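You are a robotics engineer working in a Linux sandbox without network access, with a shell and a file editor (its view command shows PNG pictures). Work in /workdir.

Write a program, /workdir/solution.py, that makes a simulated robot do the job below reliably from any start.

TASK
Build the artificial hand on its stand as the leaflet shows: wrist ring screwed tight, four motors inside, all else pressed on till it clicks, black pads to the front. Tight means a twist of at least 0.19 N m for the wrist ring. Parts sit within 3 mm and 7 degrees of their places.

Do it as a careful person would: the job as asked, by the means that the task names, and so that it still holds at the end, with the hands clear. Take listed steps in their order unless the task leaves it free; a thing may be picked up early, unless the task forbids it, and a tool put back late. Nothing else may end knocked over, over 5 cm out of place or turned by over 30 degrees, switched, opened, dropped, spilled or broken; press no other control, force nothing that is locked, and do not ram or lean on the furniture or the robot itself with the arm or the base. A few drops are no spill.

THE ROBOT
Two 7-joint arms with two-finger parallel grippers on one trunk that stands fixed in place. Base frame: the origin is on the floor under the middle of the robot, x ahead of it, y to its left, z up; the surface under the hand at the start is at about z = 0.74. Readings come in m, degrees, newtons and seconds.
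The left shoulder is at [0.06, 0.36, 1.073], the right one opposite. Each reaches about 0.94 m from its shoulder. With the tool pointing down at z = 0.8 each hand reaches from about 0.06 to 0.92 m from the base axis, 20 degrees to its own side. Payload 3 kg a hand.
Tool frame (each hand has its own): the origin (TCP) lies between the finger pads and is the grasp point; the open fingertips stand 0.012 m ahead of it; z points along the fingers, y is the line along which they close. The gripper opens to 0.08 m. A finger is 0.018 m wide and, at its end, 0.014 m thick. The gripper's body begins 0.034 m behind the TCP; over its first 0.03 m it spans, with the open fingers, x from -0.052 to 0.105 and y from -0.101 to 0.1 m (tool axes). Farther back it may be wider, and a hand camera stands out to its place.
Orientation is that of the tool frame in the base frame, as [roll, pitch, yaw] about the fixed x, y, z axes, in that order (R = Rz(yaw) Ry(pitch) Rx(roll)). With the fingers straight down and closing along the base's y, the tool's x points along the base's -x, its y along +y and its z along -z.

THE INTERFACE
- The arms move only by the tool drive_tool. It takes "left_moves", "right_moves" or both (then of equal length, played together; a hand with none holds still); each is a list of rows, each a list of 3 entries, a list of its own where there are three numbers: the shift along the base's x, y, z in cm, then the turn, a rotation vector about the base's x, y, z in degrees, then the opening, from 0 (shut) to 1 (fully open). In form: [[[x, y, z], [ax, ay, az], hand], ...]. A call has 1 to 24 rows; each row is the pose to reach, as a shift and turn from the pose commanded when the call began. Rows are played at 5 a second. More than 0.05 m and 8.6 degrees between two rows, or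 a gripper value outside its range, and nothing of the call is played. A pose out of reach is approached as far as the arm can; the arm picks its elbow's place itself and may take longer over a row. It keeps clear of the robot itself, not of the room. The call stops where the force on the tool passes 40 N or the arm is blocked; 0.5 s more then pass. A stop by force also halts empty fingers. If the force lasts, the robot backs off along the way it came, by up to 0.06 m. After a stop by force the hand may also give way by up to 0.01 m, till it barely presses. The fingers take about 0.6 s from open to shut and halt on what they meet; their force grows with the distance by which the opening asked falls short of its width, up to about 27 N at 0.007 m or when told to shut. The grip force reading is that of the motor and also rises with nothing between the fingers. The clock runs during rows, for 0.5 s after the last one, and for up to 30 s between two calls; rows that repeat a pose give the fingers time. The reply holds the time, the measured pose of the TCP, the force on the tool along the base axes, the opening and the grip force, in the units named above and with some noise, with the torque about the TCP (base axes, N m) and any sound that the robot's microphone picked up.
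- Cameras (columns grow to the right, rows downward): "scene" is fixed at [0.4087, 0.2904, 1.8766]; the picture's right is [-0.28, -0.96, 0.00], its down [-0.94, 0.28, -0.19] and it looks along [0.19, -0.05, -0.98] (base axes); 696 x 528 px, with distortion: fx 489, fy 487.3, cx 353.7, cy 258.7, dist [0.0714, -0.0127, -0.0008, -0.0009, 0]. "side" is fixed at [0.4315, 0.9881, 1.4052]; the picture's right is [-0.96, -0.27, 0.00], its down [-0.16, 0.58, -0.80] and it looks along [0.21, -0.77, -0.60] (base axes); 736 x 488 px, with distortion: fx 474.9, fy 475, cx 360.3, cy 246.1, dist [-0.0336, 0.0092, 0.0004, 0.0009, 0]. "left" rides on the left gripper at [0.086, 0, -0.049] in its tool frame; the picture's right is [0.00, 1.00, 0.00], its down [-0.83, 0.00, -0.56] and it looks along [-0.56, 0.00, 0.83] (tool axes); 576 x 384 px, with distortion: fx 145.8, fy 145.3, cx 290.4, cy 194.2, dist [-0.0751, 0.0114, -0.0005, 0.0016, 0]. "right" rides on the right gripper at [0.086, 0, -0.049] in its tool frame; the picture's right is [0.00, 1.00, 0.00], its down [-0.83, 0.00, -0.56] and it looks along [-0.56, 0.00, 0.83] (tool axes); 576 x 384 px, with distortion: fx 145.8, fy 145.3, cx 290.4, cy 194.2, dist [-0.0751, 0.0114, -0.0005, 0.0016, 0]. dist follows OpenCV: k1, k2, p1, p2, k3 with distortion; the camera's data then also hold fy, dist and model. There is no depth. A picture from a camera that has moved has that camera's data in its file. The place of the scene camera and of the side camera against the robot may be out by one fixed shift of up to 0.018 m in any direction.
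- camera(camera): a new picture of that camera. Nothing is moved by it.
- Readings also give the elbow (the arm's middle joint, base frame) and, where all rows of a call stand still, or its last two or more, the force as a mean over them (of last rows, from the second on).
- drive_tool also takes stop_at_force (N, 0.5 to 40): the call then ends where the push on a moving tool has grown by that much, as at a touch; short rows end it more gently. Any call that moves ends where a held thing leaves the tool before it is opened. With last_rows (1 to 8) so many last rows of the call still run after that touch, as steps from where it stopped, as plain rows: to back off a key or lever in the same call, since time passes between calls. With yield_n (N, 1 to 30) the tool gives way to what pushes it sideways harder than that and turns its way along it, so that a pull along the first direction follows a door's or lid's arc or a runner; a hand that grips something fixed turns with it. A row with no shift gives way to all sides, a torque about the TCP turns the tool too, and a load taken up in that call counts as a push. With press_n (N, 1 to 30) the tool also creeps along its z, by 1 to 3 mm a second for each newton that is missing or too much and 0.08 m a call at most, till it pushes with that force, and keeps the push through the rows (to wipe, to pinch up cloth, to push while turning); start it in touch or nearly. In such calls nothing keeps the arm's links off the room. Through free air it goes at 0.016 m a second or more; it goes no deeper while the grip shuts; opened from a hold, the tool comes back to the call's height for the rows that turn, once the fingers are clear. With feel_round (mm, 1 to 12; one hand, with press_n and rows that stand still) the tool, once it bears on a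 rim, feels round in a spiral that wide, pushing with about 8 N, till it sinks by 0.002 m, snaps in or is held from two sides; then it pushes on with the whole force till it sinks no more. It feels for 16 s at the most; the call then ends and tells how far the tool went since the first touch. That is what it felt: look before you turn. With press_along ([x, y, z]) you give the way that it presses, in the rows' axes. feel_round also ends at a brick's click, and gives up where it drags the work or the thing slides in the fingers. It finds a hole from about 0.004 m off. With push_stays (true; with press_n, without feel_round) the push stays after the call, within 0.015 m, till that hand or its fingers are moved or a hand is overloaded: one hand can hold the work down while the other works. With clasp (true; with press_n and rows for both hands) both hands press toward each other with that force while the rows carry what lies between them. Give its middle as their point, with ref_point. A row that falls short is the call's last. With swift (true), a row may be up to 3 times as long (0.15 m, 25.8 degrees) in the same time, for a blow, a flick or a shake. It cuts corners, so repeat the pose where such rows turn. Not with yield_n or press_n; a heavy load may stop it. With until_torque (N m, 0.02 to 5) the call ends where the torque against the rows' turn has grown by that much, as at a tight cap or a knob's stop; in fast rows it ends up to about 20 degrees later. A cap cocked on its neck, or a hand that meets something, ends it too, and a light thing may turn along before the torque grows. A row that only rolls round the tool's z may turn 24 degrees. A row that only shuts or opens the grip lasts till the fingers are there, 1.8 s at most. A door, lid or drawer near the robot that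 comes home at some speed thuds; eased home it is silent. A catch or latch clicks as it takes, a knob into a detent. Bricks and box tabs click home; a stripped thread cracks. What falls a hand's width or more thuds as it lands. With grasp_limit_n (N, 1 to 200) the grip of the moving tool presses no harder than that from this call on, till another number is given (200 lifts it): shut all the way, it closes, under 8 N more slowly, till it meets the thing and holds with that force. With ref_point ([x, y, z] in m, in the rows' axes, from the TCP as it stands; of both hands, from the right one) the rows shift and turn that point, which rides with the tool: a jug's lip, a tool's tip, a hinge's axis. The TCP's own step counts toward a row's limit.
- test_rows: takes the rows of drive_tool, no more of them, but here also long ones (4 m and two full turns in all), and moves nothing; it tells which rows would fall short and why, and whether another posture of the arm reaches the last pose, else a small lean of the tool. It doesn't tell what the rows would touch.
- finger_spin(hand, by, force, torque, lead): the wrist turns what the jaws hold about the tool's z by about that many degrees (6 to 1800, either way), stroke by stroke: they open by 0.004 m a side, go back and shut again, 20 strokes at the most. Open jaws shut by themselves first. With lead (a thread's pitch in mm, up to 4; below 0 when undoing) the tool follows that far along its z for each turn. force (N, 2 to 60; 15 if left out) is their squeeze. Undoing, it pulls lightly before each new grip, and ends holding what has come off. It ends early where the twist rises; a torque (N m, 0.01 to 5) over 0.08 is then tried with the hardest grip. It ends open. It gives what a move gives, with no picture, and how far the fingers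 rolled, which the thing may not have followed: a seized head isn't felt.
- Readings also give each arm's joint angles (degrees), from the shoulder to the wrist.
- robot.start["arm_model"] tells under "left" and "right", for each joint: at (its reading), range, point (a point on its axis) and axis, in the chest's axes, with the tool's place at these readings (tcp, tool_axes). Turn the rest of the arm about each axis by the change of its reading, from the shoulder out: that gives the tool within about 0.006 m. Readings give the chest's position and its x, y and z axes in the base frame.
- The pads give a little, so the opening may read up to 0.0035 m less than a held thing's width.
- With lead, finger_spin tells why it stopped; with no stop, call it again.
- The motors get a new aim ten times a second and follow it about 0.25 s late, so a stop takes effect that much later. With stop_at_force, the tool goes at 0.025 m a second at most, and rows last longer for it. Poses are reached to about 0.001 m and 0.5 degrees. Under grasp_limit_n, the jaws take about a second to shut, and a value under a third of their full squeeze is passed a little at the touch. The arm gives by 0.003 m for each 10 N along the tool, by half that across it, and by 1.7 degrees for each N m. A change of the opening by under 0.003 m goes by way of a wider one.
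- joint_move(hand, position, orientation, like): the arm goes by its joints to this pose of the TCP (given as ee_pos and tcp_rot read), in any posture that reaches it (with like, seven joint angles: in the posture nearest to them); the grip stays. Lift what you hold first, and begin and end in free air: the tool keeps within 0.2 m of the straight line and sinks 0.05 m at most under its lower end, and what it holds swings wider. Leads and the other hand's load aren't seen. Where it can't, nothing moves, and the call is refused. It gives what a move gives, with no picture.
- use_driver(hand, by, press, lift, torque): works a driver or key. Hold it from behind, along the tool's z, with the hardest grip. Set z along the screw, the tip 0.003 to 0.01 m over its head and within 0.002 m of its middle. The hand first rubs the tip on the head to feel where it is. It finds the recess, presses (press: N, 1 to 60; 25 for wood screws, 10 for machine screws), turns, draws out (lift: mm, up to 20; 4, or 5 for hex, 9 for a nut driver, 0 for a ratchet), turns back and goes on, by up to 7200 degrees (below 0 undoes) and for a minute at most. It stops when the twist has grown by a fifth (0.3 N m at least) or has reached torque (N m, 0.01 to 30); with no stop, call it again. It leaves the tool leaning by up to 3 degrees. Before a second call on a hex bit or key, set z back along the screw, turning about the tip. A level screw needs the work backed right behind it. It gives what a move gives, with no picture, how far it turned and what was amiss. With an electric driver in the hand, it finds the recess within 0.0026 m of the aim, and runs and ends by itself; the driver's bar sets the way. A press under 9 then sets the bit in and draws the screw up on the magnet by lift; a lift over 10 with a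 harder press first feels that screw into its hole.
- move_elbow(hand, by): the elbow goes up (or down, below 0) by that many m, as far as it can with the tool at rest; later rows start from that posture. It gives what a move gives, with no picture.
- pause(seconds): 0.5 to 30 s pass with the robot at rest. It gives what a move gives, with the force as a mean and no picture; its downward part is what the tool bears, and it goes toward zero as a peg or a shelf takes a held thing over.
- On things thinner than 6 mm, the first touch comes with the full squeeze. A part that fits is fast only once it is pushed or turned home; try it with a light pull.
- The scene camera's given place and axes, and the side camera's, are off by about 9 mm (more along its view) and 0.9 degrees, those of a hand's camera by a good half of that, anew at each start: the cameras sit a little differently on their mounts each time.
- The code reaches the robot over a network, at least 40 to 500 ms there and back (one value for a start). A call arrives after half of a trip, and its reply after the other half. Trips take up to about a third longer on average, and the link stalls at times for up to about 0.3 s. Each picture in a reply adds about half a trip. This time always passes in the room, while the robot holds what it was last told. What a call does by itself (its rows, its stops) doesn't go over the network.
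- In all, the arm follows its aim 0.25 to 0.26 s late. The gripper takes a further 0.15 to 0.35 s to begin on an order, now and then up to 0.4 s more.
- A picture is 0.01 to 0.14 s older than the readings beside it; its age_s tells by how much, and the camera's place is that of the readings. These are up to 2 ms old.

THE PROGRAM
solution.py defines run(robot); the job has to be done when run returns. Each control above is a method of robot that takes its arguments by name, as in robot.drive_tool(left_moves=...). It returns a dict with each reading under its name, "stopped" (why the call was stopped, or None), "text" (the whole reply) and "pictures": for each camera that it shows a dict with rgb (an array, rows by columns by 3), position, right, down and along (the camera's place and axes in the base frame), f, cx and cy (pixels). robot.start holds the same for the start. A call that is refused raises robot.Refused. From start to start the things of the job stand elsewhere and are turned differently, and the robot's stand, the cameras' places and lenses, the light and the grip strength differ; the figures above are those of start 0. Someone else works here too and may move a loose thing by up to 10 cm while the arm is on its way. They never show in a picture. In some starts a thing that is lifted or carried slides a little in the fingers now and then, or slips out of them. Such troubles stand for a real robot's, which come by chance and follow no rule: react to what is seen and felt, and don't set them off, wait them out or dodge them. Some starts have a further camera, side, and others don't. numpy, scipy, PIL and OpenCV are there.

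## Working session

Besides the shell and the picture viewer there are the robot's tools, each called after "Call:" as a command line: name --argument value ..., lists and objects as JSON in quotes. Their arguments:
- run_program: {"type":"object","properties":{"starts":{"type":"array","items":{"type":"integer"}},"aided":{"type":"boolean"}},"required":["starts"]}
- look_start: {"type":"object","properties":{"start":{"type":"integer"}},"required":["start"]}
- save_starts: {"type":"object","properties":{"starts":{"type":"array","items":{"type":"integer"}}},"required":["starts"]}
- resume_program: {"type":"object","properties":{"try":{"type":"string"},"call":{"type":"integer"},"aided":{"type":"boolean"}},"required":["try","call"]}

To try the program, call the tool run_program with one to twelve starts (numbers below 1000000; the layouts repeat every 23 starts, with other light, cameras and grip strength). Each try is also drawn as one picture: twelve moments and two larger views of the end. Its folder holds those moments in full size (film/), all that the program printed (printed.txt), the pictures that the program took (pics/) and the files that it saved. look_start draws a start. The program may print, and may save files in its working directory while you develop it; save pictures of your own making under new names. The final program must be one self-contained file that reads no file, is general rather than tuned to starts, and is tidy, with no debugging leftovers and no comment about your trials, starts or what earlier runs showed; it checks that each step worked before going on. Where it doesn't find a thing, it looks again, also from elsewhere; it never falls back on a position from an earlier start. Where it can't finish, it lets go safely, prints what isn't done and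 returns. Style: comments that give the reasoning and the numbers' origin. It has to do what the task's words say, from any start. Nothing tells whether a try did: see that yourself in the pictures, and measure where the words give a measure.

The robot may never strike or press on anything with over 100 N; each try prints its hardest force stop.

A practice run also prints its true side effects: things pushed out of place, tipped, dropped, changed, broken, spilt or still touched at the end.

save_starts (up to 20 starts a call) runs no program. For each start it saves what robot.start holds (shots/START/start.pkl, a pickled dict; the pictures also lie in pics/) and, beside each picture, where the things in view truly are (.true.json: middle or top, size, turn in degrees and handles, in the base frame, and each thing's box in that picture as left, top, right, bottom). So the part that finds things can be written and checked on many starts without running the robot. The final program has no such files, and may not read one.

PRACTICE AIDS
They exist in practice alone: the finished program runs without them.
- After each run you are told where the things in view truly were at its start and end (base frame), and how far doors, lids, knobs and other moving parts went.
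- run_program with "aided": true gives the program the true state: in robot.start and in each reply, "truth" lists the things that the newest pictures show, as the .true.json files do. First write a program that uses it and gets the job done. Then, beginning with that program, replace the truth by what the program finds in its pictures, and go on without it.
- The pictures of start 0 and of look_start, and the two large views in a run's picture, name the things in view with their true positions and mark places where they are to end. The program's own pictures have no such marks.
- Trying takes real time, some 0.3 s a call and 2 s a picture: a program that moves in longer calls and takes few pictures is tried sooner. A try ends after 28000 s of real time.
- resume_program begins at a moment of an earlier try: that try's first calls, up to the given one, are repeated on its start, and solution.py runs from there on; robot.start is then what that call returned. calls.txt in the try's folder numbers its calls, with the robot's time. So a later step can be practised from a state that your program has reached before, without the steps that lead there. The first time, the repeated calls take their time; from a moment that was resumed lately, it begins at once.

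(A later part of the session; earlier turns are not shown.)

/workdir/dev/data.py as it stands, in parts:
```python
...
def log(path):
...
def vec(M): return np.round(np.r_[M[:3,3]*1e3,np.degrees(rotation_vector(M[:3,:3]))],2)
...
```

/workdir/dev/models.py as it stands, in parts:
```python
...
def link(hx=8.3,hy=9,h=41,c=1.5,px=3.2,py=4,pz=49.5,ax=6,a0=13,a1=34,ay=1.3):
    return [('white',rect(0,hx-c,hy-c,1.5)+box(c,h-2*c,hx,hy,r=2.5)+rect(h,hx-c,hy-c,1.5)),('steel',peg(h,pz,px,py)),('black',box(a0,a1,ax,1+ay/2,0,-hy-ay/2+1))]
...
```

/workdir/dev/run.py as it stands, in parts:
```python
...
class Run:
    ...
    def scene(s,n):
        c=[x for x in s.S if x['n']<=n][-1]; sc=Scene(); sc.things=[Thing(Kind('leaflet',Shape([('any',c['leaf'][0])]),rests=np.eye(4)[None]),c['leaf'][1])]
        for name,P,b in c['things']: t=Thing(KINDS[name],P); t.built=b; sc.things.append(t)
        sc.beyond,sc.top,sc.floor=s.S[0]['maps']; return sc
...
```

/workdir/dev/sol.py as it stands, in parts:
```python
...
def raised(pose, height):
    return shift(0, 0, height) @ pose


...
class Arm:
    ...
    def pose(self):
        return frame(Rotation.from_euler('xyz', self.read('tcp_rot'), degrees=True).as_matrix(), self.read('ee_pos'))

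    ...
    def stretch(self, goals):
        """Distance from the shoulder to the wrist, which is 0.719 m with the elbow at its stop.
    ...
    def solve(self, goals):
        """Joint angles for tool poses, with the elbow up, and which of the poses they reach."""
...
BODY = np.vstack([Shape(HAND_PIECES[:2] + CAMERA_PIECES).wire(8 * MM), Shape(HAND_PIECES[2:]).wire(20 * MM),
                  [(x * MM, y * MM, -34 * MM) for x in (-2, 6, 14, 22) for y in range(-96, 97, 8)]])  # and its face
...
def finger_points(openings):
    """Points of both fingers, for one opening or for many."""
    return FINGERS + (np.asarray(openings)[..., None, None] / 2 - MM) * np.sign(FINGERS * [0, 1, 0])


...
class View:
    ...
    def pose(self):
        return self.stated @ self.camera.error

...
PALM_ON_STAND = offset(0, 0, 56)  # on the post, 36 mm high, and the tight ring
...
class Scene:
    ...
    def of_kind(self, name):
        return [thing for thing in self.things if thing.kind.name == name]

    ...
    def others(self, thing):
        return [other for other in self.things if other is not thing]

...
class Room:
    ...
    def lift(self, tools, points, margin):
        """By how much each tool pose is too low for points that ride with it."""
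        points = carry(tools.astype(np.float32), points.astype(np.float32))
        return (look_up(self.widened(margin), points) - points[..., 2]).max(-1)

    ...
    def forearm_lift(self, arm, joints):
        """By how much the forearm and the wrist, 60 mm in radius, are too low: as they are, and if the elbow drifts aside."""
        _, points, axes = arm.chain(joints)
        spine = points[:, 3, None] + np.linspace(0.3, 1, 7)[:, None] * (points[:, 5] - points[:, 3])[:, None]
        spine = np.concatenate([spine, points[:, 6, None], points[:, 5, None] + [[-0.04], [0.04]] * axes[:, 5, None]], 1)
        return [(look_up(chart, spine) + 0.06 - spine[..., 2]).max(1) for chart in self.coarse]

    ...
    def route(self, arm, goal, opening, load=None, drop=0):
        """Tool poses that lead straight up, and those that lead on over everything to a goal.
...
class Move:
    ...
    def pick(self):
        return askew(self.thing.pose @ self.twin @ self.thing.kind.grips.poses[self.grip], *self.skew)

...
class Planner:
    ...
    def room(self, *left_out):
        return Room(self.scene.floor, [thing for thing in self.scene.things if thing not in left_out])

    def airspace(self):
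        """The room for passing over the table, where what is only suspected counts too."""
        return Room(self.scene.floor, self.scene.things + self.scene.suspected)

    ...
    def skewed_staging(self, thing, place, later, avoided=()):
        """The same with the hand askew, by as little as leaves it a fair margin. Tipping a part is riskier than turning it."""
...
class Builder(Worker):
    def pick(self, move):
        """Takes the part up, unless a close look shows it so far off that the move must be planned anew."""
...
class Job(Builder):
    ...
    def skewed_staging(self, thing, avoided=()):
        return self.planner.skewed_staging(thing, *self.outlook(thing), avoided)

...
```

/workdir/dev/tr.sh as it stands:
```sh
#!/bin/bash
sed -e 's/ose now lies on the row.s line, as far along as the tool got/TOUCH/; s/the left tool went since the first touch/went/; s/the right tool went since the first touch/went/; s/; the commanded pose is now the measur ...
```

View /workdir/v/a.png

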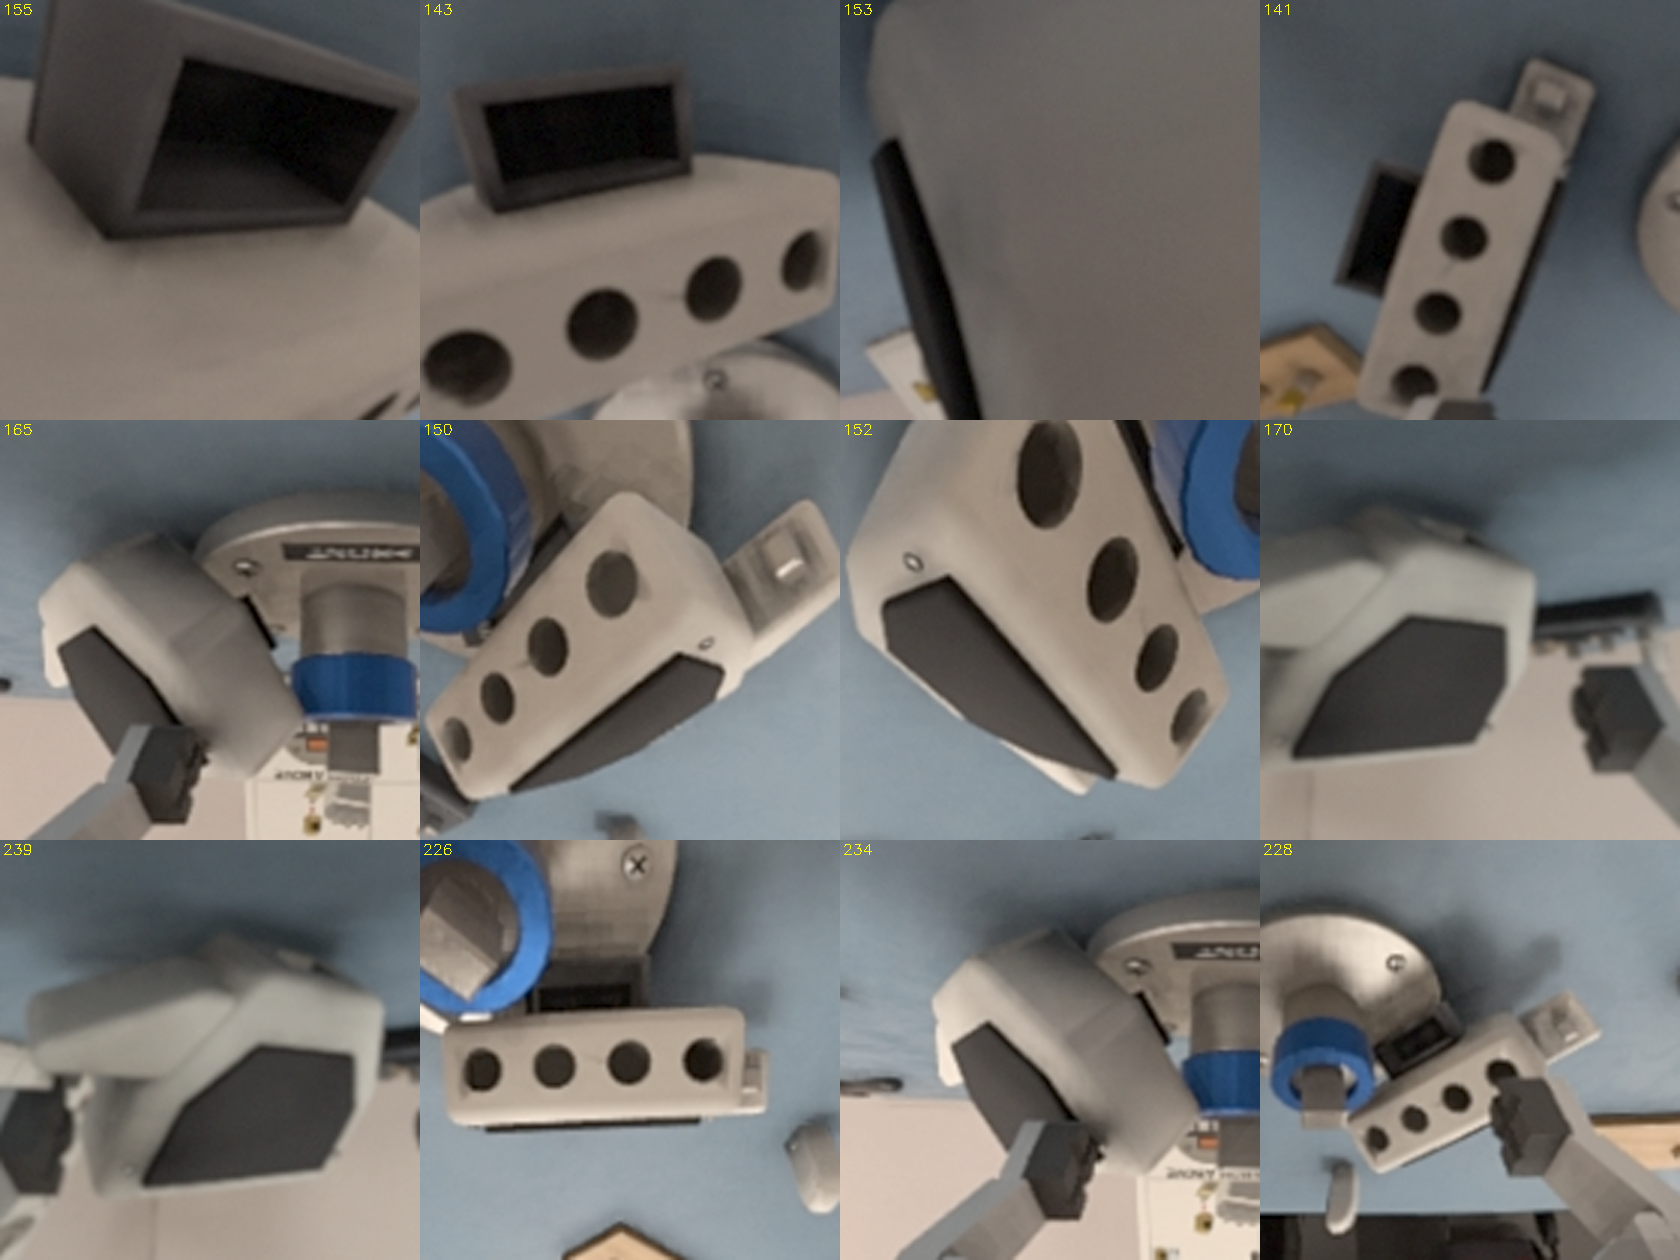

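```bash
cd /workdir/dev; ./tr.sh 033_start51 | tail -48 | grep STAGE; cat > t2.py <<'E'
from run import *
R=Run('033_start51'); sc=R.scene(250); R.link.readings=[r for n,k,r in R.L[:251] if 'left_ee_pos' in r][-1]
arms=list(R.arms.values()); P=Planner(sc,arms)
th=sc.of_kind('palm')[0]; place=sc.of_kind('stand')[0].pose@PALM_ON_STAND
print(np.degrees(arms[0].joints).round(), vec(arms[0].pose))
m=P.skewed_staging(th,place,sc.others(th)); print(m.skew,vec(m.pick),m.cost,m.pick_opening)
entry=P.entry(th,m.pick,m.pick_opening); print(vec(entry))
hover=max(th.top+0.024-(m.pick@entry)[2,3],0.025); goal=raised(m.pick@entry,hover); print(hover)
arm=m.arm; room=P.airspace()
pts=np.vstack([BODY,finger_points(m.pick_opening)]); print('spare',room.lift(goal,pts,5))
print('solve',np.degrees(arm.solve(np.array([goal,m.pick]))[0]).round(),arm.solve(np.array([goal,m.pick]))[1], arm.stretch(np.array([goal,m.pick])))
ot=arm.track
def tk(p):
    j,ms=ot(p); print('miss',(ms*1e3).round()[-6:],'max',(ms[2:].max()*1e3).round(),'lift',(room.forearm_lift(arm,j)[0]*1e3).round()[-6:],np.degrees(j[-2:]).round().tolist()); return j,ms
arm.track=tk
try: room.route(arm,goal,m.pick_opening,None,hover)
except Trouble as t: print(t)
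E
OMP_NUM_THREADS=1 python t2.py
```

```text
 211 588.9 STAGE SHOVE r palm [0.726 0.096 0.779] z90 tool 7/20 [0.787 0.043 0.78 ] -> [0.747 0.077 0.78 ] o0 out [-0. -0. 0.] c0.0
 250 704.3 STAGE l palm [0.758 0.088 0.773] z44 pick -36/40 o46 put -45/20 o46 tcp[27. -1. 63.] w34 c7.1 SKEW(0, -8) -> [0.815 0.313 0.74 ]
 250 704.3 STAGE l palm [0.758 0.088 0.773] z44 pick -18/20 o46 put -75/5 o12 tcp[26. -1. 69.] w34 c5.8 SKEW(30, -24) -> [0.818 0.32 0.74 ]
 250 704.3 STAGE l palm [0.758 0.088 0.773] z44 pick 162/20 o46 put 30/5 o12 tcp[26. -1. 69.] w34 c6.8 SKEW(30, 24) -> [0.837 0.324 0.74 ]
 250 704.3 STAGE l palm [0.758 0.088 0.773] z44 pick -36/40 o46 put -45/20 o46 tcp[27. -1. 63.] w34 c11.1 SKEW(0, -8) -> [0.815 0.313 0.74 ]
 250 704.3 STAGE l palm [0.758 0.088 0.773] z44 pick -18/20 o46 put -75/5 o12 tcp[26. -1. 69.] w34 c9.8 SKEW(30, -24) -> [0.818 0.32 0.74 ]
 250 704.3 STAGE l palm [0.758 0.088 0.773] z44 pick 162/20 o46 put 30/5 o12 tcp[26. -1. 69.] w34 c10.8 SKEW(30, 24) -> [0.837 0.324 0.74 ]
 250 704.3 STAGE l palm [0.758 0.088 0.773] z44 pick -36/40 o46 put -45/20 o46 tcp[27. -1. 63.] w34 c23.1 SKEW(0, -8) -> [0.815 0.313 0.74 ]
 250 704.3 STAGE l palm [0.758 0.088 0.773] z44 pick -18/20 o46 put -75/5 o12 tcp[26. -1. 69.] w34 c21.8 SKEW(30, -24) -> [0.818 0.32 0.74 ]
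 250 704.3 STAGE l palm [0.758 0.088 0.773] z44 pick 162/20 o46 put 30/5 o12 tcp[26. -1. 69.] w34 c22.8 SKEW(30, 24) -> [0.837 0.324 0.74 ]
 250 704.3 STAGE SHOVE l palm [0.758 0.088 0.773] z44 tool -13/20 [0.822 0.065 0.79 ] -> [0.772 0.083 0.79 ] o0 out [-0. -0. 0.] c3.3
 250 704.3 STAGE SHOVE l palm [0.758 0.088 0.773] z44 tool 20/20 [0.826 0.062 0.793] -> [0.776 0.08 0.793] o0 out [-0. -0. 0.] c3.5
[  -9.   59.   28.   56.    9.   81. -113.] [777.   185.1  919.5  135.84  78.69 -42.89]
(0, -8) [774.99  86.06 798.75  50.69 157.61 -60.29] 7.5530363092730886 0.08
[0. 0. 0. 0. 0. 0.]
0.03991242304031928
spare -0.005765736
solve [[ 13.  59.   0.  66.  46.  64. -47.]
 [ 13.  63.   0.  63.  47.  63. -48.]] [ True  True] [0.6732 0.6785]
miss [0. 0. 0. 0. 0. 0.] max 0.0 lift [-75. -68. -61. -57. -57.  -1.] [[0.0, 58.0, 20.0, 68.0, 28.0, 59.0, -39.0], [1.0, 65.0, 19.0, 65.0, 27.0, 57.0, -42.0]]
```

```bash
cd /workdir/dev; python - <<'E'
from data import *
for tag,idx in (('033_start49',[228,230,231,236,240,266,275,276,277,279,283,285,292,303,305,311,330,333,340,349,373,385,386,394,566,574,728,735,756,763,782,789,806,809,814]),('033_start50',[224,226,227,235,245,257,258,263,265,272,284,292,311,319,326,336,405,515,523,547,551,558,636,683,691,699,720,750,800])):
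    L=log(glob.glob('/workdir/runs/'+tag)[0]); last=None
    print(tag)
    for i,(n,k,r) in enumerate(L):
        ts=[(tuple(np.round(t['centre'],3)),t['tilt']) for t in r.get('truth') or [] if 'motor' in t['name']]
        if i in idx: print(i,n[:5],[(tuple(int(round(x*1e3)) for x in c),t) for c,t in ts])
E
```

```text
033_start49
228 camer [((766, 574, 759), 0), ((766, 528, 759), 0), ((765, 482, 759), 0), ((715, 386, 783), 1)]
230 drive [((766, 574, 759), 0), ((766, 528, 759), 0), ((765, 482, 759), 0), ((762, 134, 877), 90)]
231 drive [((766, 574, 759), 0), ((766, 528, 759), 0), ((765, 482, 759), 0), ((762, 134, 877), 90)]
236 camer [((766, 574, 759), 0), ((766, 528, 759), 0), ((765, 482, 759), 0), ((762, 134, 877), 90)]
240 camer [((766, 574, 759), 0), ((766, 528, 759), 0), ((765, 482, 759), 0), ((762, 134, 877), 90)]
266 camer [((766, 574, 759), 0), ((766, 528, 759), 0), ((765, 482, 759), 0), ((762, 134, 877), 90)]
275 camer [((766, 575, 759), 0), ((766, 529, 759), 0), ((760, 128, 900), 1), ((762, 134, 877), 90)]
276 drive [((766, 575, 759), 0), ((766, 529, 759), 0), ((761, 128, 900), 1), ((761, 134, 877), 90)]
277 drive [((766, 575, 759), 0), ((766, 529, 759), 0), ((760, 128, 900), 1), ((761, 134, 877), 90)]
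279 drive [((766, 575, 759), 0), ((766, 529, 759), 0), ((760, 129, 899), 5), ((759, 139, 877), 84)]
283 drive [((766, 575, 759), 0), ((766, 529, 759), 0), ((759, 129, 900), 6), ((759, 139, 878), 84)]
285 drive [((766, 575, 759), 0), ((766, 529, 759), 0), ((757, 127, 899), 3), ((757, 140, 878), 79)]
292 drive [((766, 575, 759), 0), ((766, 529, 759), 0), ((670, 250, 757), 0), ((757, 142, 877), 90)]
303 drive [((766, 575, 759), 0), ((766, 529, 759), 0), ((759, 129, 900), 2), ((756, 142, 877), 90)]
305 drive [((766, 575, 759), 0), ((766, 529, 759), 0), ((756, 124, 897), 22), ((753, 135, 881), 51)]
311 drive [((766, 575, 759), 0), ((766, 529, 759), 0), ((761, 106, 897), 30), ((749, 136, 877), 90)]
330 camer [((766, 575, 759), 0), ((761, 129, 900), 1), ((671, 246, 746), 90), ((749, 136, 877), 89)]
333 drive [((766, 575, 759), 0), ((768, 128, 889), 17), ((671, 246, 746), 90), ((753, 129, 883), 34)]
340 drive [((766, 575, 759), 0), ((757, 127, 892), 4), ((671, 246, 746), 90), ((647, 188, 746), 90)]
349 camer [((766, 575, 759), 0), ((571, 168, 757), 0), ((671, 246, 746), 90), ((647, 188, 746), 90)]
373 camer [((766, 575, 759), 0), ((760, 129, 866), 0), ((671, 246, 746), 90), ((647, 188, 746), 90)]
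385 drive [((758, 142, 882), 43), ((760, 128, 866), 2), ((671, 246, 746), 90), ((647, 188, 746), 90)]
386 drive [((758, 142, 882), 43), ((760, 128, 866), 2), ((671, 246, 746), 90), ((647, 188, 746), 90)]
394 camer [((758, 142, 882), 43), ((760, 128, 866), 2), ((671, 246, 746), 90), ((647, 188, 746), 90)]
566 drive [((756, 141, 881), 50), ((760, 128, 866), 2), ((671, 246, 746), 90), ((762, 151, 900), 2)]
574 drive [((749, 141, 877), 90), ((760, 129, 866), 0), ((671, 246, 746), 90), ((761, 157, 900), 57)]
728 drive [((742, 138, 879), 84), ((760, 129, 866), 0), ((671, 246, 746), 90), ((756, 150, 899), 9)]
735 drive [((665, 14, 746), 90), ((760, 129, 866), 0), ((671, 246, 746), 90), ((760, 151, 896), 10)]
756 drive [((665, 14, 746), 90), ((760, 129, 866), 0), ((671, 246, 746), 90), ((760, 150, 874), 5)]
763 drive [((665, 14, 746), 90), ((760, 129, 866), 0), ((671, 246, 746), 90), ((760, 151, 898), 5)]
782 drive [((665, 14, 746), 90), ((760, 129, 866), 0), ((671, 246, 746), 90), ((760, 151, 877), 6)]
789 drive [((665, 14, 746), 90), ((760, 129, 866), 0), ((671, 246, 746), 90), ((756, 146, 896), 0)]
806 camer [((665, 14, 746), 90), ((760, 129, 866), 0), ((671, 246, 746), 90), ((746, 290, 784), 2)]
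809 drive [((665, 14, 746), 90), ((760, 129, 866), 0), ((671, 246, 746), 90), ((759, 151, 891), 2)]
814 drive [((665, 14, 746), 90), ((760, 129, 866), 0), ((671, 246, 746), 90), ((760, 149, 866), 0)]
033_start50
224 camer [((765, 408, 759), 0), ((762, 362, 759), 0), ((759, 316, 786), 1), ((760, 78, 866), 0)]
226 drive [((765, 408, 759), 0), ((762, 362, 759), 0), ((770, 90, 877), 90), ((760, 78, 866), 0)]
227 drive [((765, 408, 759), 0), ((762, 362, 759), 0), ((770, 90, 877), 90), ((760, 78, 866), 0)]
235 camer [((765, 408, 759), 0), ((762, 362, 759), 0), ((770, 90, 877), 90), ((760, 78, 866), 0)]
245 camer [((765, 408, 759), 0), ((762, 362, 759), 0), ((770, 90, 877), 90), ((760, 78, 866), 0)]
257 drive [((760, 103, 900), 4), ((762, 362, 759), 0), ((769, 89, 878), 84), ((760, 78, 866), 0)]
258 drive [((758, 107, 892), 12), ((762, 362, 759), 0), ((766, 93, 882), 41), ((760, 78, 866), 0)]
263 drive [((758, 106, 891), 19), ((762, 362, 759), 0), ((766, 92, 883), 44), ((760, 78, 866), 0)]
265 drive [((761, 108, 901), 48), ((762, 362, 759), 0), ((770, 91, 877), 90), ((760, 78, 866), 0)]
272 drive [((624, 140, 746), 90), ((762, 362, 759), 0), ((770, 91, 877), 90), ((760, 78, 866), 0)]
284 drive [((624, 140, 746), 90), ((761, 101, 900), 1), ((771, 90, 878), 84), ((760, 78, 866), 0)]
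292 drive [((624, 140, 746), 90), ((762, 104, 897), 4), ((769, 92, 877), 90), ((760, 78, 866), 2)]
311 drive [((624, 140, 746), 90), ((760, 99, 899), 1), ((769, 92, 877), 90), ((760, 78, 866), 2)]
319 drive [((624, 140, 746), 90), ((762, 103, 896), 8), ((768, 91, 877), 90), ((760, 78, 866), 2)]
326 drive [((624, 141, 746), 90), ((635, 108, 746), 90), ((768, 91, 877), 90), ((760, 78, 866), 2)]
336 camer [((624, 141, 746), 90), ((635, 108, 746), 90), ((768, 91, 877), 90), ((760, 78, 866), 2)]
405 camer [((624, 141, 746), 90), ((635, 108, 746), 90), ((768, 91, 877), 90), ((760, 78, 866), 2)]
515 drive [((761, 101, 888), 3), ((635, 108, 746), 90), ((768, 89, 877), 90), ((760, 78, 866), 2)]
523 drive [((761, 99, 896), 14), ((635, 108, 746), 90), ((762, 90, 877), 90), ((760, 78, 866), 3)]
547 drive [((761, 100, 888), 6), ((635, 108, 746), 90), ((762, 89, 877), 90), ((760, 78, 867), 3)]
551 camer [((761, 103, 904), 20), ((635, 108, 746), 90), ((761, 90, 877), 90), ((760, 78, 867), 3)]
558 drive [((569, 145, 746), 90), ((635, 108, 746), 90), ((761, 90, 877), 90), ((760, 78, 867), 3)]
636 drive [((760, 102, 888), 3), ((635, 108, 746), 90), ((761, 90, 877), 90), ((760, 78, 866), 2)]
683 drive [((760, 96, 900), 0), ((635, 108, 746), 90), ((756, 89, 877), 90), ((760, 78, 867), 3)]
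691 drive [((764, 100, 908), 18), ((635, 108, 746), 90), ((754, 89, 877), 90), ((760, 78, 866), 2)]
699 drive [((568, 148, 757), 0), ((635, 108, 746), 90), ((754, 89, 877), 90), ((760, 78, 866), 2)]
720 camer [((570, 150, 784), 6), ((635, 108, 746), 90), ((751, 90, 877), 90), ((760, 78, 866), 2)]
750 drive [((760, 99, 866), 0), ((161, -5, 6), 90), ((592, 69, 746), 90), ((760, 79, 866), 0)]
800 drive [((760, 99, 866), 0), ((161, -5, 6), 90), ((592, 69, 746), 90), ((760, 79, 866), 0)]
```

```bash
cd /workdir/dev; cat ed.py; sed -n 1,183p ../src/30_shapes.py | sed -n 95,183p; cat det2.py
```

```text
def sub(f,a,b):
    f='/workdir/src/'+[x for x in __import__('os').listdir('/workdir/src') if x.startswith(str(f))][0]
    s=open(f).read(); assert s.count(a)==1,(f,a,s.count(a)); open(f,'w').write(s.replace(a,b))
        return points[np.unique(np.round(points / MM), axis=0, return_index=True)[1]]

    def skin(self, spacing):
        """Points spread evenly over the outside, one for each `spacing` squared: places, normals, materials."""
        triangles = np.vstack([hull.points[hull.simplices] for hull in self.hulls])
        normals = np.vstack([hull.equations[:, :3] for hull in self.hulls])
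        materials = np.repeat(self.materials[:-1], [len(hull.simplices) for hull in self.hulls])
        sides = triangles[:, 1:] - triangles[:, :1]
        ends = np.cumsum(np.linalg.norm(np.cross(sides[:, 0], sides[:, 1]), axis=1) / 2)
        i = np.searchsorted(ends, np.arange(spacing ** 2 / 2, ends[-1], spacing ** 2))
        weights = np.arange(len(i))[:, None] * [0.7548777, 0.5698403] % 1  # a sequence that fills a square evenly
        weights = np.where(weights.sum(1, keepdims=True) > 1, 1 - weights, weights)
        points = triangles[i, 0] + (weights[..., None] * sides[i]).sum(1)
        outside = self.depth_inside(points + 0.02 * MM * normals[i]) < 0
        return points[outside], normals[i][outside], materials[i][outside]


# The sizes were measured by fitting these outlines to close pictures of each part. A part's own
# frame has its origin under the foot, z up and the black pad towards -y; the thumb is on the +x side.
PITCH = 21  # between the fingers, and between the motors
ROW = (np.arange(4) - 1.5) * PITCH
KNUCKLES = (19.8, 23.8, 26.8, 23.8)  # tops of the bar's four blocks

LABEL = ('black', block(11, 12.3, 21.5, 5.5, y=-44.2))  # the word FRONT on the stand's plate
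STAND = Shape([
    ('steel', rod(0, 11, 59.5, sides=40) + circle(12, 58.5, sides=40)),
    ('steel', rod(12, 36, 19)), ('steel', rod(36, 51, 14.2)), peg(51, 74, half_x=9, half_y=6), LABEL])
RING = Shape([('blue', rod(0, 20, 22, sides=24)), ('any', rod(-0.05, 20.05, 15, sides=24))])
PALM = Shape([
    ('white', rect(0, 24.6, 13.9, 4) + rect(33.7, 42.8, 16, 4) + rect(69, 43.6, 15.4, 4)
     + rect(72.4, 43.4, 14.6, 4) + rect(74.8, 41, 12.2, 2)),
    ('black', rect(17.4, 18, 3, y=-15.2) + rect(37.4, 32, 3, y=-15.2) + rect(65.3, 33.7, 3, y=-15.2)),
    ('dark', block(33, 55, 19.7, 11.15, y=24.15)), ('black', block(54, 55.05, 16.9, 7, y=25.5)),  # battery pocket
    ('white', block(25.3, 31, 19.55, 12, 3, 49.55, -3.1) + rect(32.5, 18, 10.5, 2, 49.55, -3.1)
     + rect(5, 2, 10, 0, 29, -3.1)), peg(32.5, 42.4, 58.4, -3.1)]  # the thumb's ledge
    + [('black', rod(73.8, 74.85, 6.2, x, 12)) for x in ROW])
MOTOR = Shape([('mirror', rod(0, 22.5, 6, sides=16)), ('gold', rod(22.5, 33, 6, sides=16) + circle(34, 5, sides=16))])
BAR = Shape([
    ('dark', rect(0, 41.8, 12.8, 1.5) + block(2.1, 16.5, 43.9, 14.9, 3) + rect(18.6, 41.8, 12.8, 1.5)),
    ('black', block(3.1, 15, 38.8, 2.35, y=-15.25))]
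    + [('dark', block(17.6, top, 9.2, 10, x=x)) for x, top in zip(ROW, KNUCKLES)]
    + [peg(top, top + 9.9, x) for x, top in zip(ROW, KNUCKLES)])
BATTERY = Shape([('orange', block(0, 45, 16, 6.2)), ('black', block(22, 37, 13, 6.4))])
THUMB_LINK = Shape([
    ('yellow', rect(0, 8.8, 8.8, 1.5) + block(1.5, 11, 10.3, 10.3, 2.5)),
    ('yellow', rect(11, 10.3, 10.3, 2.5) + rect(32, 10.2, 10.3, 2.5, 11) + rect(33.5, 8.7, 8.8, 1.5, 11)),
    peg(33.5, 43.8, 12), ('black', rect(13.9, 7.1, 1.5, 0, 1.3, -9.9) + rect(27.6, 7.1, 1.5, 0, 9.4, -9.9))])
THUMB_TIP = Shape([
    ('yellow', block(0, 9, 10, 10, 2)),
    ('yellow', rect(9, 10, 10, 2) + rect(23.7, 10, 9.75, 2, y=-1.25) + rect(31.2, 10, 9.7, 2, y=-4.5)
     + rect(34.2, 9.5, 5.9, 2, y=-7.6) + rect(35.8, 8, 2.4, 1, y=-8.4)),
    ('black', rect(14.3, 7, 1.5, y=-10.6) + rect(32.1, 7, 1.5, y=-12.8))])
LINK = Shape([
    ('white', rect(0, 7.5, 7.5, 1.5) + block(1.5, 37, 9, 9, 2.5) + rect(40, 7.5, 7.5, 1.5)),
    peg(40, 50), ('black', block(14, 34, 6, 1.8, y=-8.8))])
TIP = Shape([
    ('white', block(0, 10.7, 8.7, 8.5, 2)),
    ('white', rect(10.7, 8.7, 8.5, 2) + rect(26.3, 8.7, 8.5, 2, y=-1.2) + rect(33.5, 8.6, 7.7, 2, y=-3.9)
     + rect(40.8, 6.8, 6.6, 2, y=-6.4) + rect(43.6, 4.3, 3.2, 1, y=-8)),
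    ('black', rect(14.3, 5.3, 1.5, y=-8.9) + rect(40.3, 5.3, 1.5, y=-13.2))])


def finger_pieces(opening):
    """Both fingers in the tool frame: they reach 12 mm past the TCP and widen towards the gripper's body."""
    pieces = []
    for side in (-1, 1):
        inner = opening / MM / 2
        pieces += [('robot', block(-9, 12, 9, 7, y=side * (inner + 7))),
                   ('robot', rect(-9, 9.5, 7, y=side * (inner + 9)) + block(-34, -20, 10.5, 8, y=side * (inner + 20)))]
    return pieces


# The rest of the hand in the tool frame, measured with the other hand's camera.
HAND_PIECES = [
    ('robot', rect(-34, 19, 101, 10) + rect(-95, 31, 101, 15) + rect(-105, 31, 80, 15)),  # body
    ('robot', block(-82, -45, 11, 16, x=-41)),  # plug
    ('robot', rod(-175, -105, 46, sides=16)), ('robot', block(-160, -115, 25, 30, 10, y=-62))]  # wrist
CAMERA_PIECES = [('robot', rect(-48, 3, 14, x=94) + rect(-68, 18, 14, x=93) + rect(-84, 3, 14, x=90)),
                 ('robot', block(-100, -84, 3, 10, x=32) + block(-80, -64, 3, 10, x=80))]

FINGERS = Shape(finger_pieces(2 * MM)).wire(5 * MM)
BODY = np.vstack([Shape(HAND_PIECES[:2] + CAMERA_PIECES).wire(8 * MM), Shape(HAND_PIECES[2:]).wire(20 * MM),
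                  [(x * MM, y * MM, -34 * MM) for x in (-2, 6, 14, 22) for y in range(-96, 97, 8)]])  # and its face
BODY_SKIN = np.vstack([BODY, Shape(HAND_PIECES + CAMERA_PIECES).skin(8 * MM)[0]])


def finger_points(openings):
    """Points of both fingers, for one opening or for many."""
    return FINGERS + (np.asarray(openings)[..., None, None] / 2 - MM) * np.sign(FINGERS * [0, 1, 0])
"replays the first survey of logged runs through the current finder"
from det import *
def first(tag):
    path=sorted(glob.glob(f'/workdir/runs/{tag}*'))[0]; L=log(path)
    R=Replay(L); link=Link(R); arms={h:Arm(link,h) for h in('left','right')}; cams={h:Camera(a) for h,a in arms.items()}; V=[]; truth=[]
    for i,(n,k,r) in enumerate(L):
        if 'left_ee_pos' in r: link.readings=r
        if n=='camera' and k['camera'] in cams:
            R.i=i; V.append(cams[k['camera']].shoot())
            for t in r.get('truth') or []:
                if not any(u['name']==t['name'] and np.linalg.norm(np.array(u['centre'])-t['centre'])<0.003 for u in truth): truth.append(t)
            if len(V)==27: break
    return cams,V,truth
if __name__=='__main__':
  for tag in sys.argv[1:]:
    t0=time.time(); cams,V,truth=first(tag); sc=Scene(); cs=list(cams.values())
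    sc.take_stock(cs,V[:23]); m=sc.drop_moved(V[:23]); stand,=sc.of_kind('stand'); close=V[23:]; stand.views+=close; sc.face_stand(stand); sc.calibrate(cs); m+=sc.drop_moved(close); sc.search(close); T=sc.things[1:]
    print(tag,round(time.time()-t0),'s doubt',[t.kind.name for t in T if t.doubtful],'moved',[t.kind.name for t in m],errors(T,[t for t in truth if TN.get(t['name'],t['name']) in KINDS]),flush=True)
```

```bash
cd /workdir/src; wc -l *; cat 00_head.py 10_geometry.py 20_arm.py
```

```text
    16 00_head.py
   114 10_geometry.py
   175 20_arm.py
   183 30_shapes.py
   261 40_views.py
   153 45_kinds.py
   331 50_finding.py
   152 55_scene.py
   464 60_planning.py
   555 70_job.py
  2404 total
"""Builds the artificial hand on its stand, in the order of the leaflet.

Lengths are in metres and angles in degrees, but shapes are written in millimetres.
"""
import functools
import itertools

import cv2
import numpy as np
from scipy import ndimage
from scipy.optimize import least_squares
from scipy.spatial import ConvexHull
from scipy.spatial.transform import Rotation

TABLE = 0.74  # height of the table top, from the robot's description
MM = 1e-3
# ------------------------------------------------------------------------------------------
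# Frames. A pose is a 4 x 4 matrix; most helpers also take stacks of them.
# ------------------------------------------------------------------------------------------

def rotation(vector):
    """Rotation matrices of rotation vectors given in radians."""
    vector = np.array(vector, float)
    return Rotation.from_rotvec(vector.reshape(-1, 3)).as_matrix().reshape(vector.shape + (3,))


def rotation_vector(matrix):
    matrix = np.array(matrix, float)
    return Rotation.from_matrix(matrix.reshape(-1, 3, 3)).as_rotvec().reshape(matrix.shape[:-1])


def frame(turn=np.eye(3), place=(0, 0, 0)):
    turn, place = np.asarray(turn, float), np.asarray(place, float)
    pose = np.zeros(np.broadcast_shapes(turn.shape[:-2], place.shape[:-1]) + (4, 4))
    pose[..., :3, :3], pose[..., :3, 3], pose[..., 3, 3] = turn, place, 1
    return pose


def about(axis, degrees):
    """Pose that turns about the axis 'x', 'y' or 'z'."""
    return frame(rotation(np.radians(degrees)[..., None] * np.eye(3)['xyz'.index(axis)]))


def shift(x, y, z):
    return frame(place=(x, y, z))


def offset(x, y, z):
    """Pose that shifts by millimetres."""
    return shift(x * MM, y * MM, z * MM)


def nudge(step):
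    """Pose of a small step: a shift and a rotation vector."""
    return frame(rotation(step[3:]), step[:3])


def inverse(pose):
    return np.linalg.inv(pose)


def carry(pose, points):
    """Points given in a frame, seen from outside it."""
    return points @ np.swapaxes(pose[..., :3, :3], -1, -2) + pose[..., None, :3, 3]


def unit(vectors):
    return vectors / np.maximum(np.linalg.norm(vectors, axis=-1, keepdims=True), 1e-12)


def square_up(matrix):
    """The rotation nearest to a matrix of rounded axes."""
    u, _, vt = np.linalg.svd(matrix)
    return u @ vt


def wrap(degrees):
    return (degrees + 180) % 360 - 180


def angle_between(a, b):
    return np.degrees(np.linalg.norm(rotation_vector(np.swapaxes(a, -1, -2)[..., :3, :3] @ b[..., :3, :3]), axis=-1))


def distance(a, b):
    return np.linalg.norm(a[..., :3, 3] - b[..., :3, 3], axis=-1)


def raised(pose, height):
    return shift(0, 0, height) @ pose


DOWN = about('y', 180)  # fingers straight down, closing along the base's y


def tool_pose(place, heading, tilt=0):
    """Tool pointing down; its camera looks towards `heading`, and `tilt` leans the fingers that way."""
    return shift(*place) @ about('z', heading) @ about('y', -tilt) @ DOWN


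def lean_of(tools):
    """Degrees from straight down."""
    return np.degrees(np.arccos(np.clip(-tools[..., 2, 2], -1, 1)))


def lean_and_heading(pose):
    """Splits a tool's orientation into its lean from straight down (a rotation vector) and its heading."""
    z = pose[..., :3, 2]
    axis = np.stack([z[..., 1], -z[..., 0], 0 * z[..., 0]], -1)
    lean = unit(axis) * np.arccos(np.clip(-z[..., 2:], -1, 1))
    upright = rotation(-lean) @ pose[..., :3, :3]
    return lean, np.degrees(np.arctan2(-upright[..., 1, 0], -upright[..., 0, 0]))


def blend(a, b, turn=None, step=0.04, count=1, erect=False):
    """Tool poses from a (left out) to b, near enough to each other to be rows of a move.

    The heading changes by `turn`, which may be the long way round; else by the least amount.
    With `erect`, the tool points straight down half way.
    """
    (lean_a, heading_a), (lean_b, heading_b) = lean_and_heading(a), lean_and_heading(b)
    if turn is None:
        turn = wrap(heading_b - heading_a)
    angle = np.hypot(turn, 2 * max(lean_of(a), lean_of(b)) if erect else np.degrees(np.linalg.norm(lean_b - lean_a)))
    count = max(count, int(np.ceil(max(distance(a, b) / step, angle / 7.5))))  # rows may turn 8.6 degrees
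    t = np.arange(1, count + 1)[:, None] / count
    leans = np.maximum(1 - 2 * t, 0) * lean_a + np.maximum(2 * t - 1, 0) * lean_b if erect else (1 - t) * lean_a + t * lean_b
    poses = frame(rotation(leans)) @ about('z', heading_a + t[:, 0] * turn) @ DOWN
    poses[:, :3, 3] = a[:3, 3] + t * (b - a)[:3, 3]
    return poses
# ------------------------------------------------------------------------------------------
# The arms
# ------------------------------------------------------------------------------------------

WIDEST = 0.08  # opening of the gripper


class Trouble(Exception):
    """A step didn't go as meant. The job looks again and tries once more."""


class Link:
    """Passes calls to the robot, and keeps the newest readings and all that was heard."""

    def __init__(self, robot):
        self.robot = robot
        self.readings = robot.start
        self.sounds = []

    def call(self, name, **arguments):
        try:
            reply = getattr(self.robot, name)(**arguments)
        except self.robot.Refused as refusal:
            raise Trouble(f'{name} was refused: {refusal}')
        if 'left_ee_pos' in reply:
            self.readings = reply
        self.sounds += [sound for sound in ('snap', 'pop') if sound in (reply.get('heard') or '')]
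        return reply


def flipped(joints):
    """Whether the forearm has rolled over, with the hand bent the other way; then the wrist's joints soon run out."""
    return np.abs(joints[..., 4]) > np.radians(np.where(joints[..., 5] < 0, 90, 125))


class Arm:
    """One arm: its readings, its kinematics and its moves."""

    def __init__(self, link, side):
        self.link, self.side = link, side
        start = link.robot.start
        model = start['arm_model'][side]
        chest = frame(square_up(np.array(start['chest axes']).T), start['chest position'])
        self.zero = np.radians(model['at'])
        self.limits = np.radians(model['range'])
        self.points = carry(chest, np.array(model['point']))
        self.axes = unit(np.array(model['axis']) @ chest[:3, :3].T)
        self.tool = chest @ frame(square_up(np.array(model['tool_axes']).T), model['tcp'])
        self.shoulder = self.points[0]
        self.opening = WIDEST  # what the fingers were last told

    def read(self, name):
        return self.link.readings[f'{self.side}_{name}']

    @property
    def pose(self):
        return frame(Rotation.from_euler('xyz', self.read('tcp_rot'), degrees=True).as_matrix(), self.read('ee_pos'))

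    @property
    def joints(self):
        return np.radians(self.read('joint angles'))

    @property
    def width(self):
        return self.read('width')

    @property
    def push(self):
        """The force with which the hand bears down."""
        return self.link.readings.get(f'{self.side}_mean force', self.read('ft_force'))[2]

    @property
    def wound(self):
        """Whether the shoulder or the wrist has flipped, the elbow has drifted aside, or another joint is at its end."""
        return (flipped(self.joints) or (np.abs(self.joints[[0, 2]]) > np.radians([95, 38])).any()
                or np.delete(np.abs(self.limits - self.joints[:, None]), 3, 0).min() < np.radians(2))

    def chain(self, joints):
        """For each row of joint angles: the tool's pose, and a point and the axis of every joint."""
        pose, points, axes = frame(place=np.zeros((len(joints), 3))), [], []
        for i in range(7):
            points.append(carry(pose, self.points[i:i + 1])[:, 0])
            axes.append(pose[:, :3, :3] @ self.axes[i])
            turn = rotation((joints[:, i] - self.zero[i])[:, None] * self.axes[i])
            pose = pose @ frame(turn, self.points[i] - turn @ self.points[i])
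        return pose @ self.tool, np.stack(points, 1), np.stack(axes, 1)

    def stretch(self, goals):
        """Distance from the shoulder to the wrist, which is 0.719 m with the elbow at its stop.

        By the arm model the wrist lies 0.207 m behind the TCP and 0.088 m off the tool's axis.
        """
        span = goals[..., :3, 3] - 0.207 * goals[..., :3, 2] - self.shoulder
        along = (span * goals[..., :3, 2]).sum(-1)
        return np.hypot(along, np.sqrt(np.maximum((span ** 2).sum(-1) - along ** 2, 0)) - 0.088)

    def correction(self, joints, goals, free=np.ones(7)):
        """The least change of the free joints that leads towards tool poses, and how far off these are.

        A turn counts as the way that it makes on a lever of 0.3 m.
        """
        pose, points, axes = self.chain(joints)
        turn = rotation_vector(goals[:, :3, :3] @ np.swapaxes(pose[:, :3, :3], 1, 2))
        error = np.concatenate([(goals - pose)[:, :3, 3], 0.3 * turn], 1)
        rates = np.concatenate([np.cross(axes, pose[:, None, :3, 3] - points), 0.3 * axes], 2) * free[:, None]
        step = (rates @ np.linalg.solve(np.swapaxes(rates, 1, 2) @ rates + 1e-4 * np.eye(6), error[..., None]))[..., 0]
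        return step / np.maximum(1, np.abs(step).max(1, keepdims=True) / 0.35), np.linalg.norm(error, axis=1)

    def track(self, poses):
        """The joint angles that the arm will take as it goes through tool poses, and how far it will miss each."""
        joints, passed, misses = self.joints[None], [], []
        for pose in poses:
            for _ in range(8):
                step, miss = self.correction(joints, pose[None])
                joints = np.clip(joints + step, *self.limits.T)
                if miss < 2 * MM:
                    break
            passed.append(joints)
            misses.append(miss)
        return np.vstack(passed), np.hstack(misses)

    def solve(self, goals):
        """Joint angles for tool poses, with the elbow up, and which of the poses they reach."""
        def bearing(poses):
            span = poses[..., :3, 3] - 0.2 * poses[..., :3, 2] - self.shoulder
            return np.arctan2(span[..., 1], span[..., 0])

        def twist(poses):
            return np.radians(lean_and_heading(poses)[1]) - bearing(poses)

        joints = np.tile(self.zero, (len(goals), 1))
        joints[:, 0] += np.sign(self.axes[0, 2]) * (bearing(goals) - bearing(self.tool))
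        joints[:, [2, 4]] = 0
        roll = self.zero[6] + np.sign(self.axes[6, 2]) * (twist(goals) - twist(self.tool))
        middle = self.limits[6].mean()
        joints[:, 6] = middle + np.radians(wrap(np.degrees(roll - middle)))
        free = np.array([1, 1, 0, 1, 1, 1, 1])  # the third joint would swing the elbow aside
        margin = np.radians([5, 3, 5, 5, 10, 10, 12])  # the arm's own choice of posture differs a little
        for _ in range(25):
            step, miss = self.correction(joints, goals, free)
            joints = np.clip(joints + step, self.limits[:, 0] + margin, self.limits[:, 1] - margin)
        return joints, (miss < 1 * MM) & ~flipped(joints)

    def turn_to(self, goal):
        """The change of heading that leads to a pose without winding the last joint past its stop."""
        turn = wrap(lean_and_heading(goal)[1] - lean_and_heading(self.pose)[1])
        roll = np.sign(self.axes[6, 2]) * np.degrees(self.solve(goal[None])[0][0, 6] - self.joints[6])
        return turn + 360 * round((roll - turn) / 360)

    def rows(self, poses):
        """Rows counted from the measured pose, which takes out the arm's steady error of about 1 mm."""
        now = self.pose
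        turns = np.degrees(rotation_vector(poses[:, :3, :3] @ now[:3, :3].T))
        return [[(100 * (pose - now)[:3, 3]).tolist(), turn.tolist(), self.opening / WIDEST]
                for pose, turn in zip(poses, turns)]

    def play(self, poses, settle=0, **options):
        """Goes through the poses and rests `settle` rows at the last. Returns the last reply."""
        poses = np.concatenate([poses] + [poses[-1:]] * settle)
        for part in np.array_split(poses, -(-len(poses) // 22)):  # 22 rows turn less than 180 degrees
            reply = self.link.call('drive_tool', **{f'{self.side}_moves': self.rows(part)}, **options)
            if reply['stopped']:
                break
        return reply

    def go(self, goal, step=0.04, settle=0, **options):
        return self.play(blend(self.pose, goal, step=step), settle, **options)

    def stay(self, count=1, **options):
        rows = [[[0, 0, 0], [0, 0, 0], self.opening / WIDEST]] * count
        return self.link.call('drive_tool', **{f'{self.side}_moves': rows}, **options)

    def set_fingers(self, opening):
        self.opening = min(opening, WIDEST)
        return self.stay()
```

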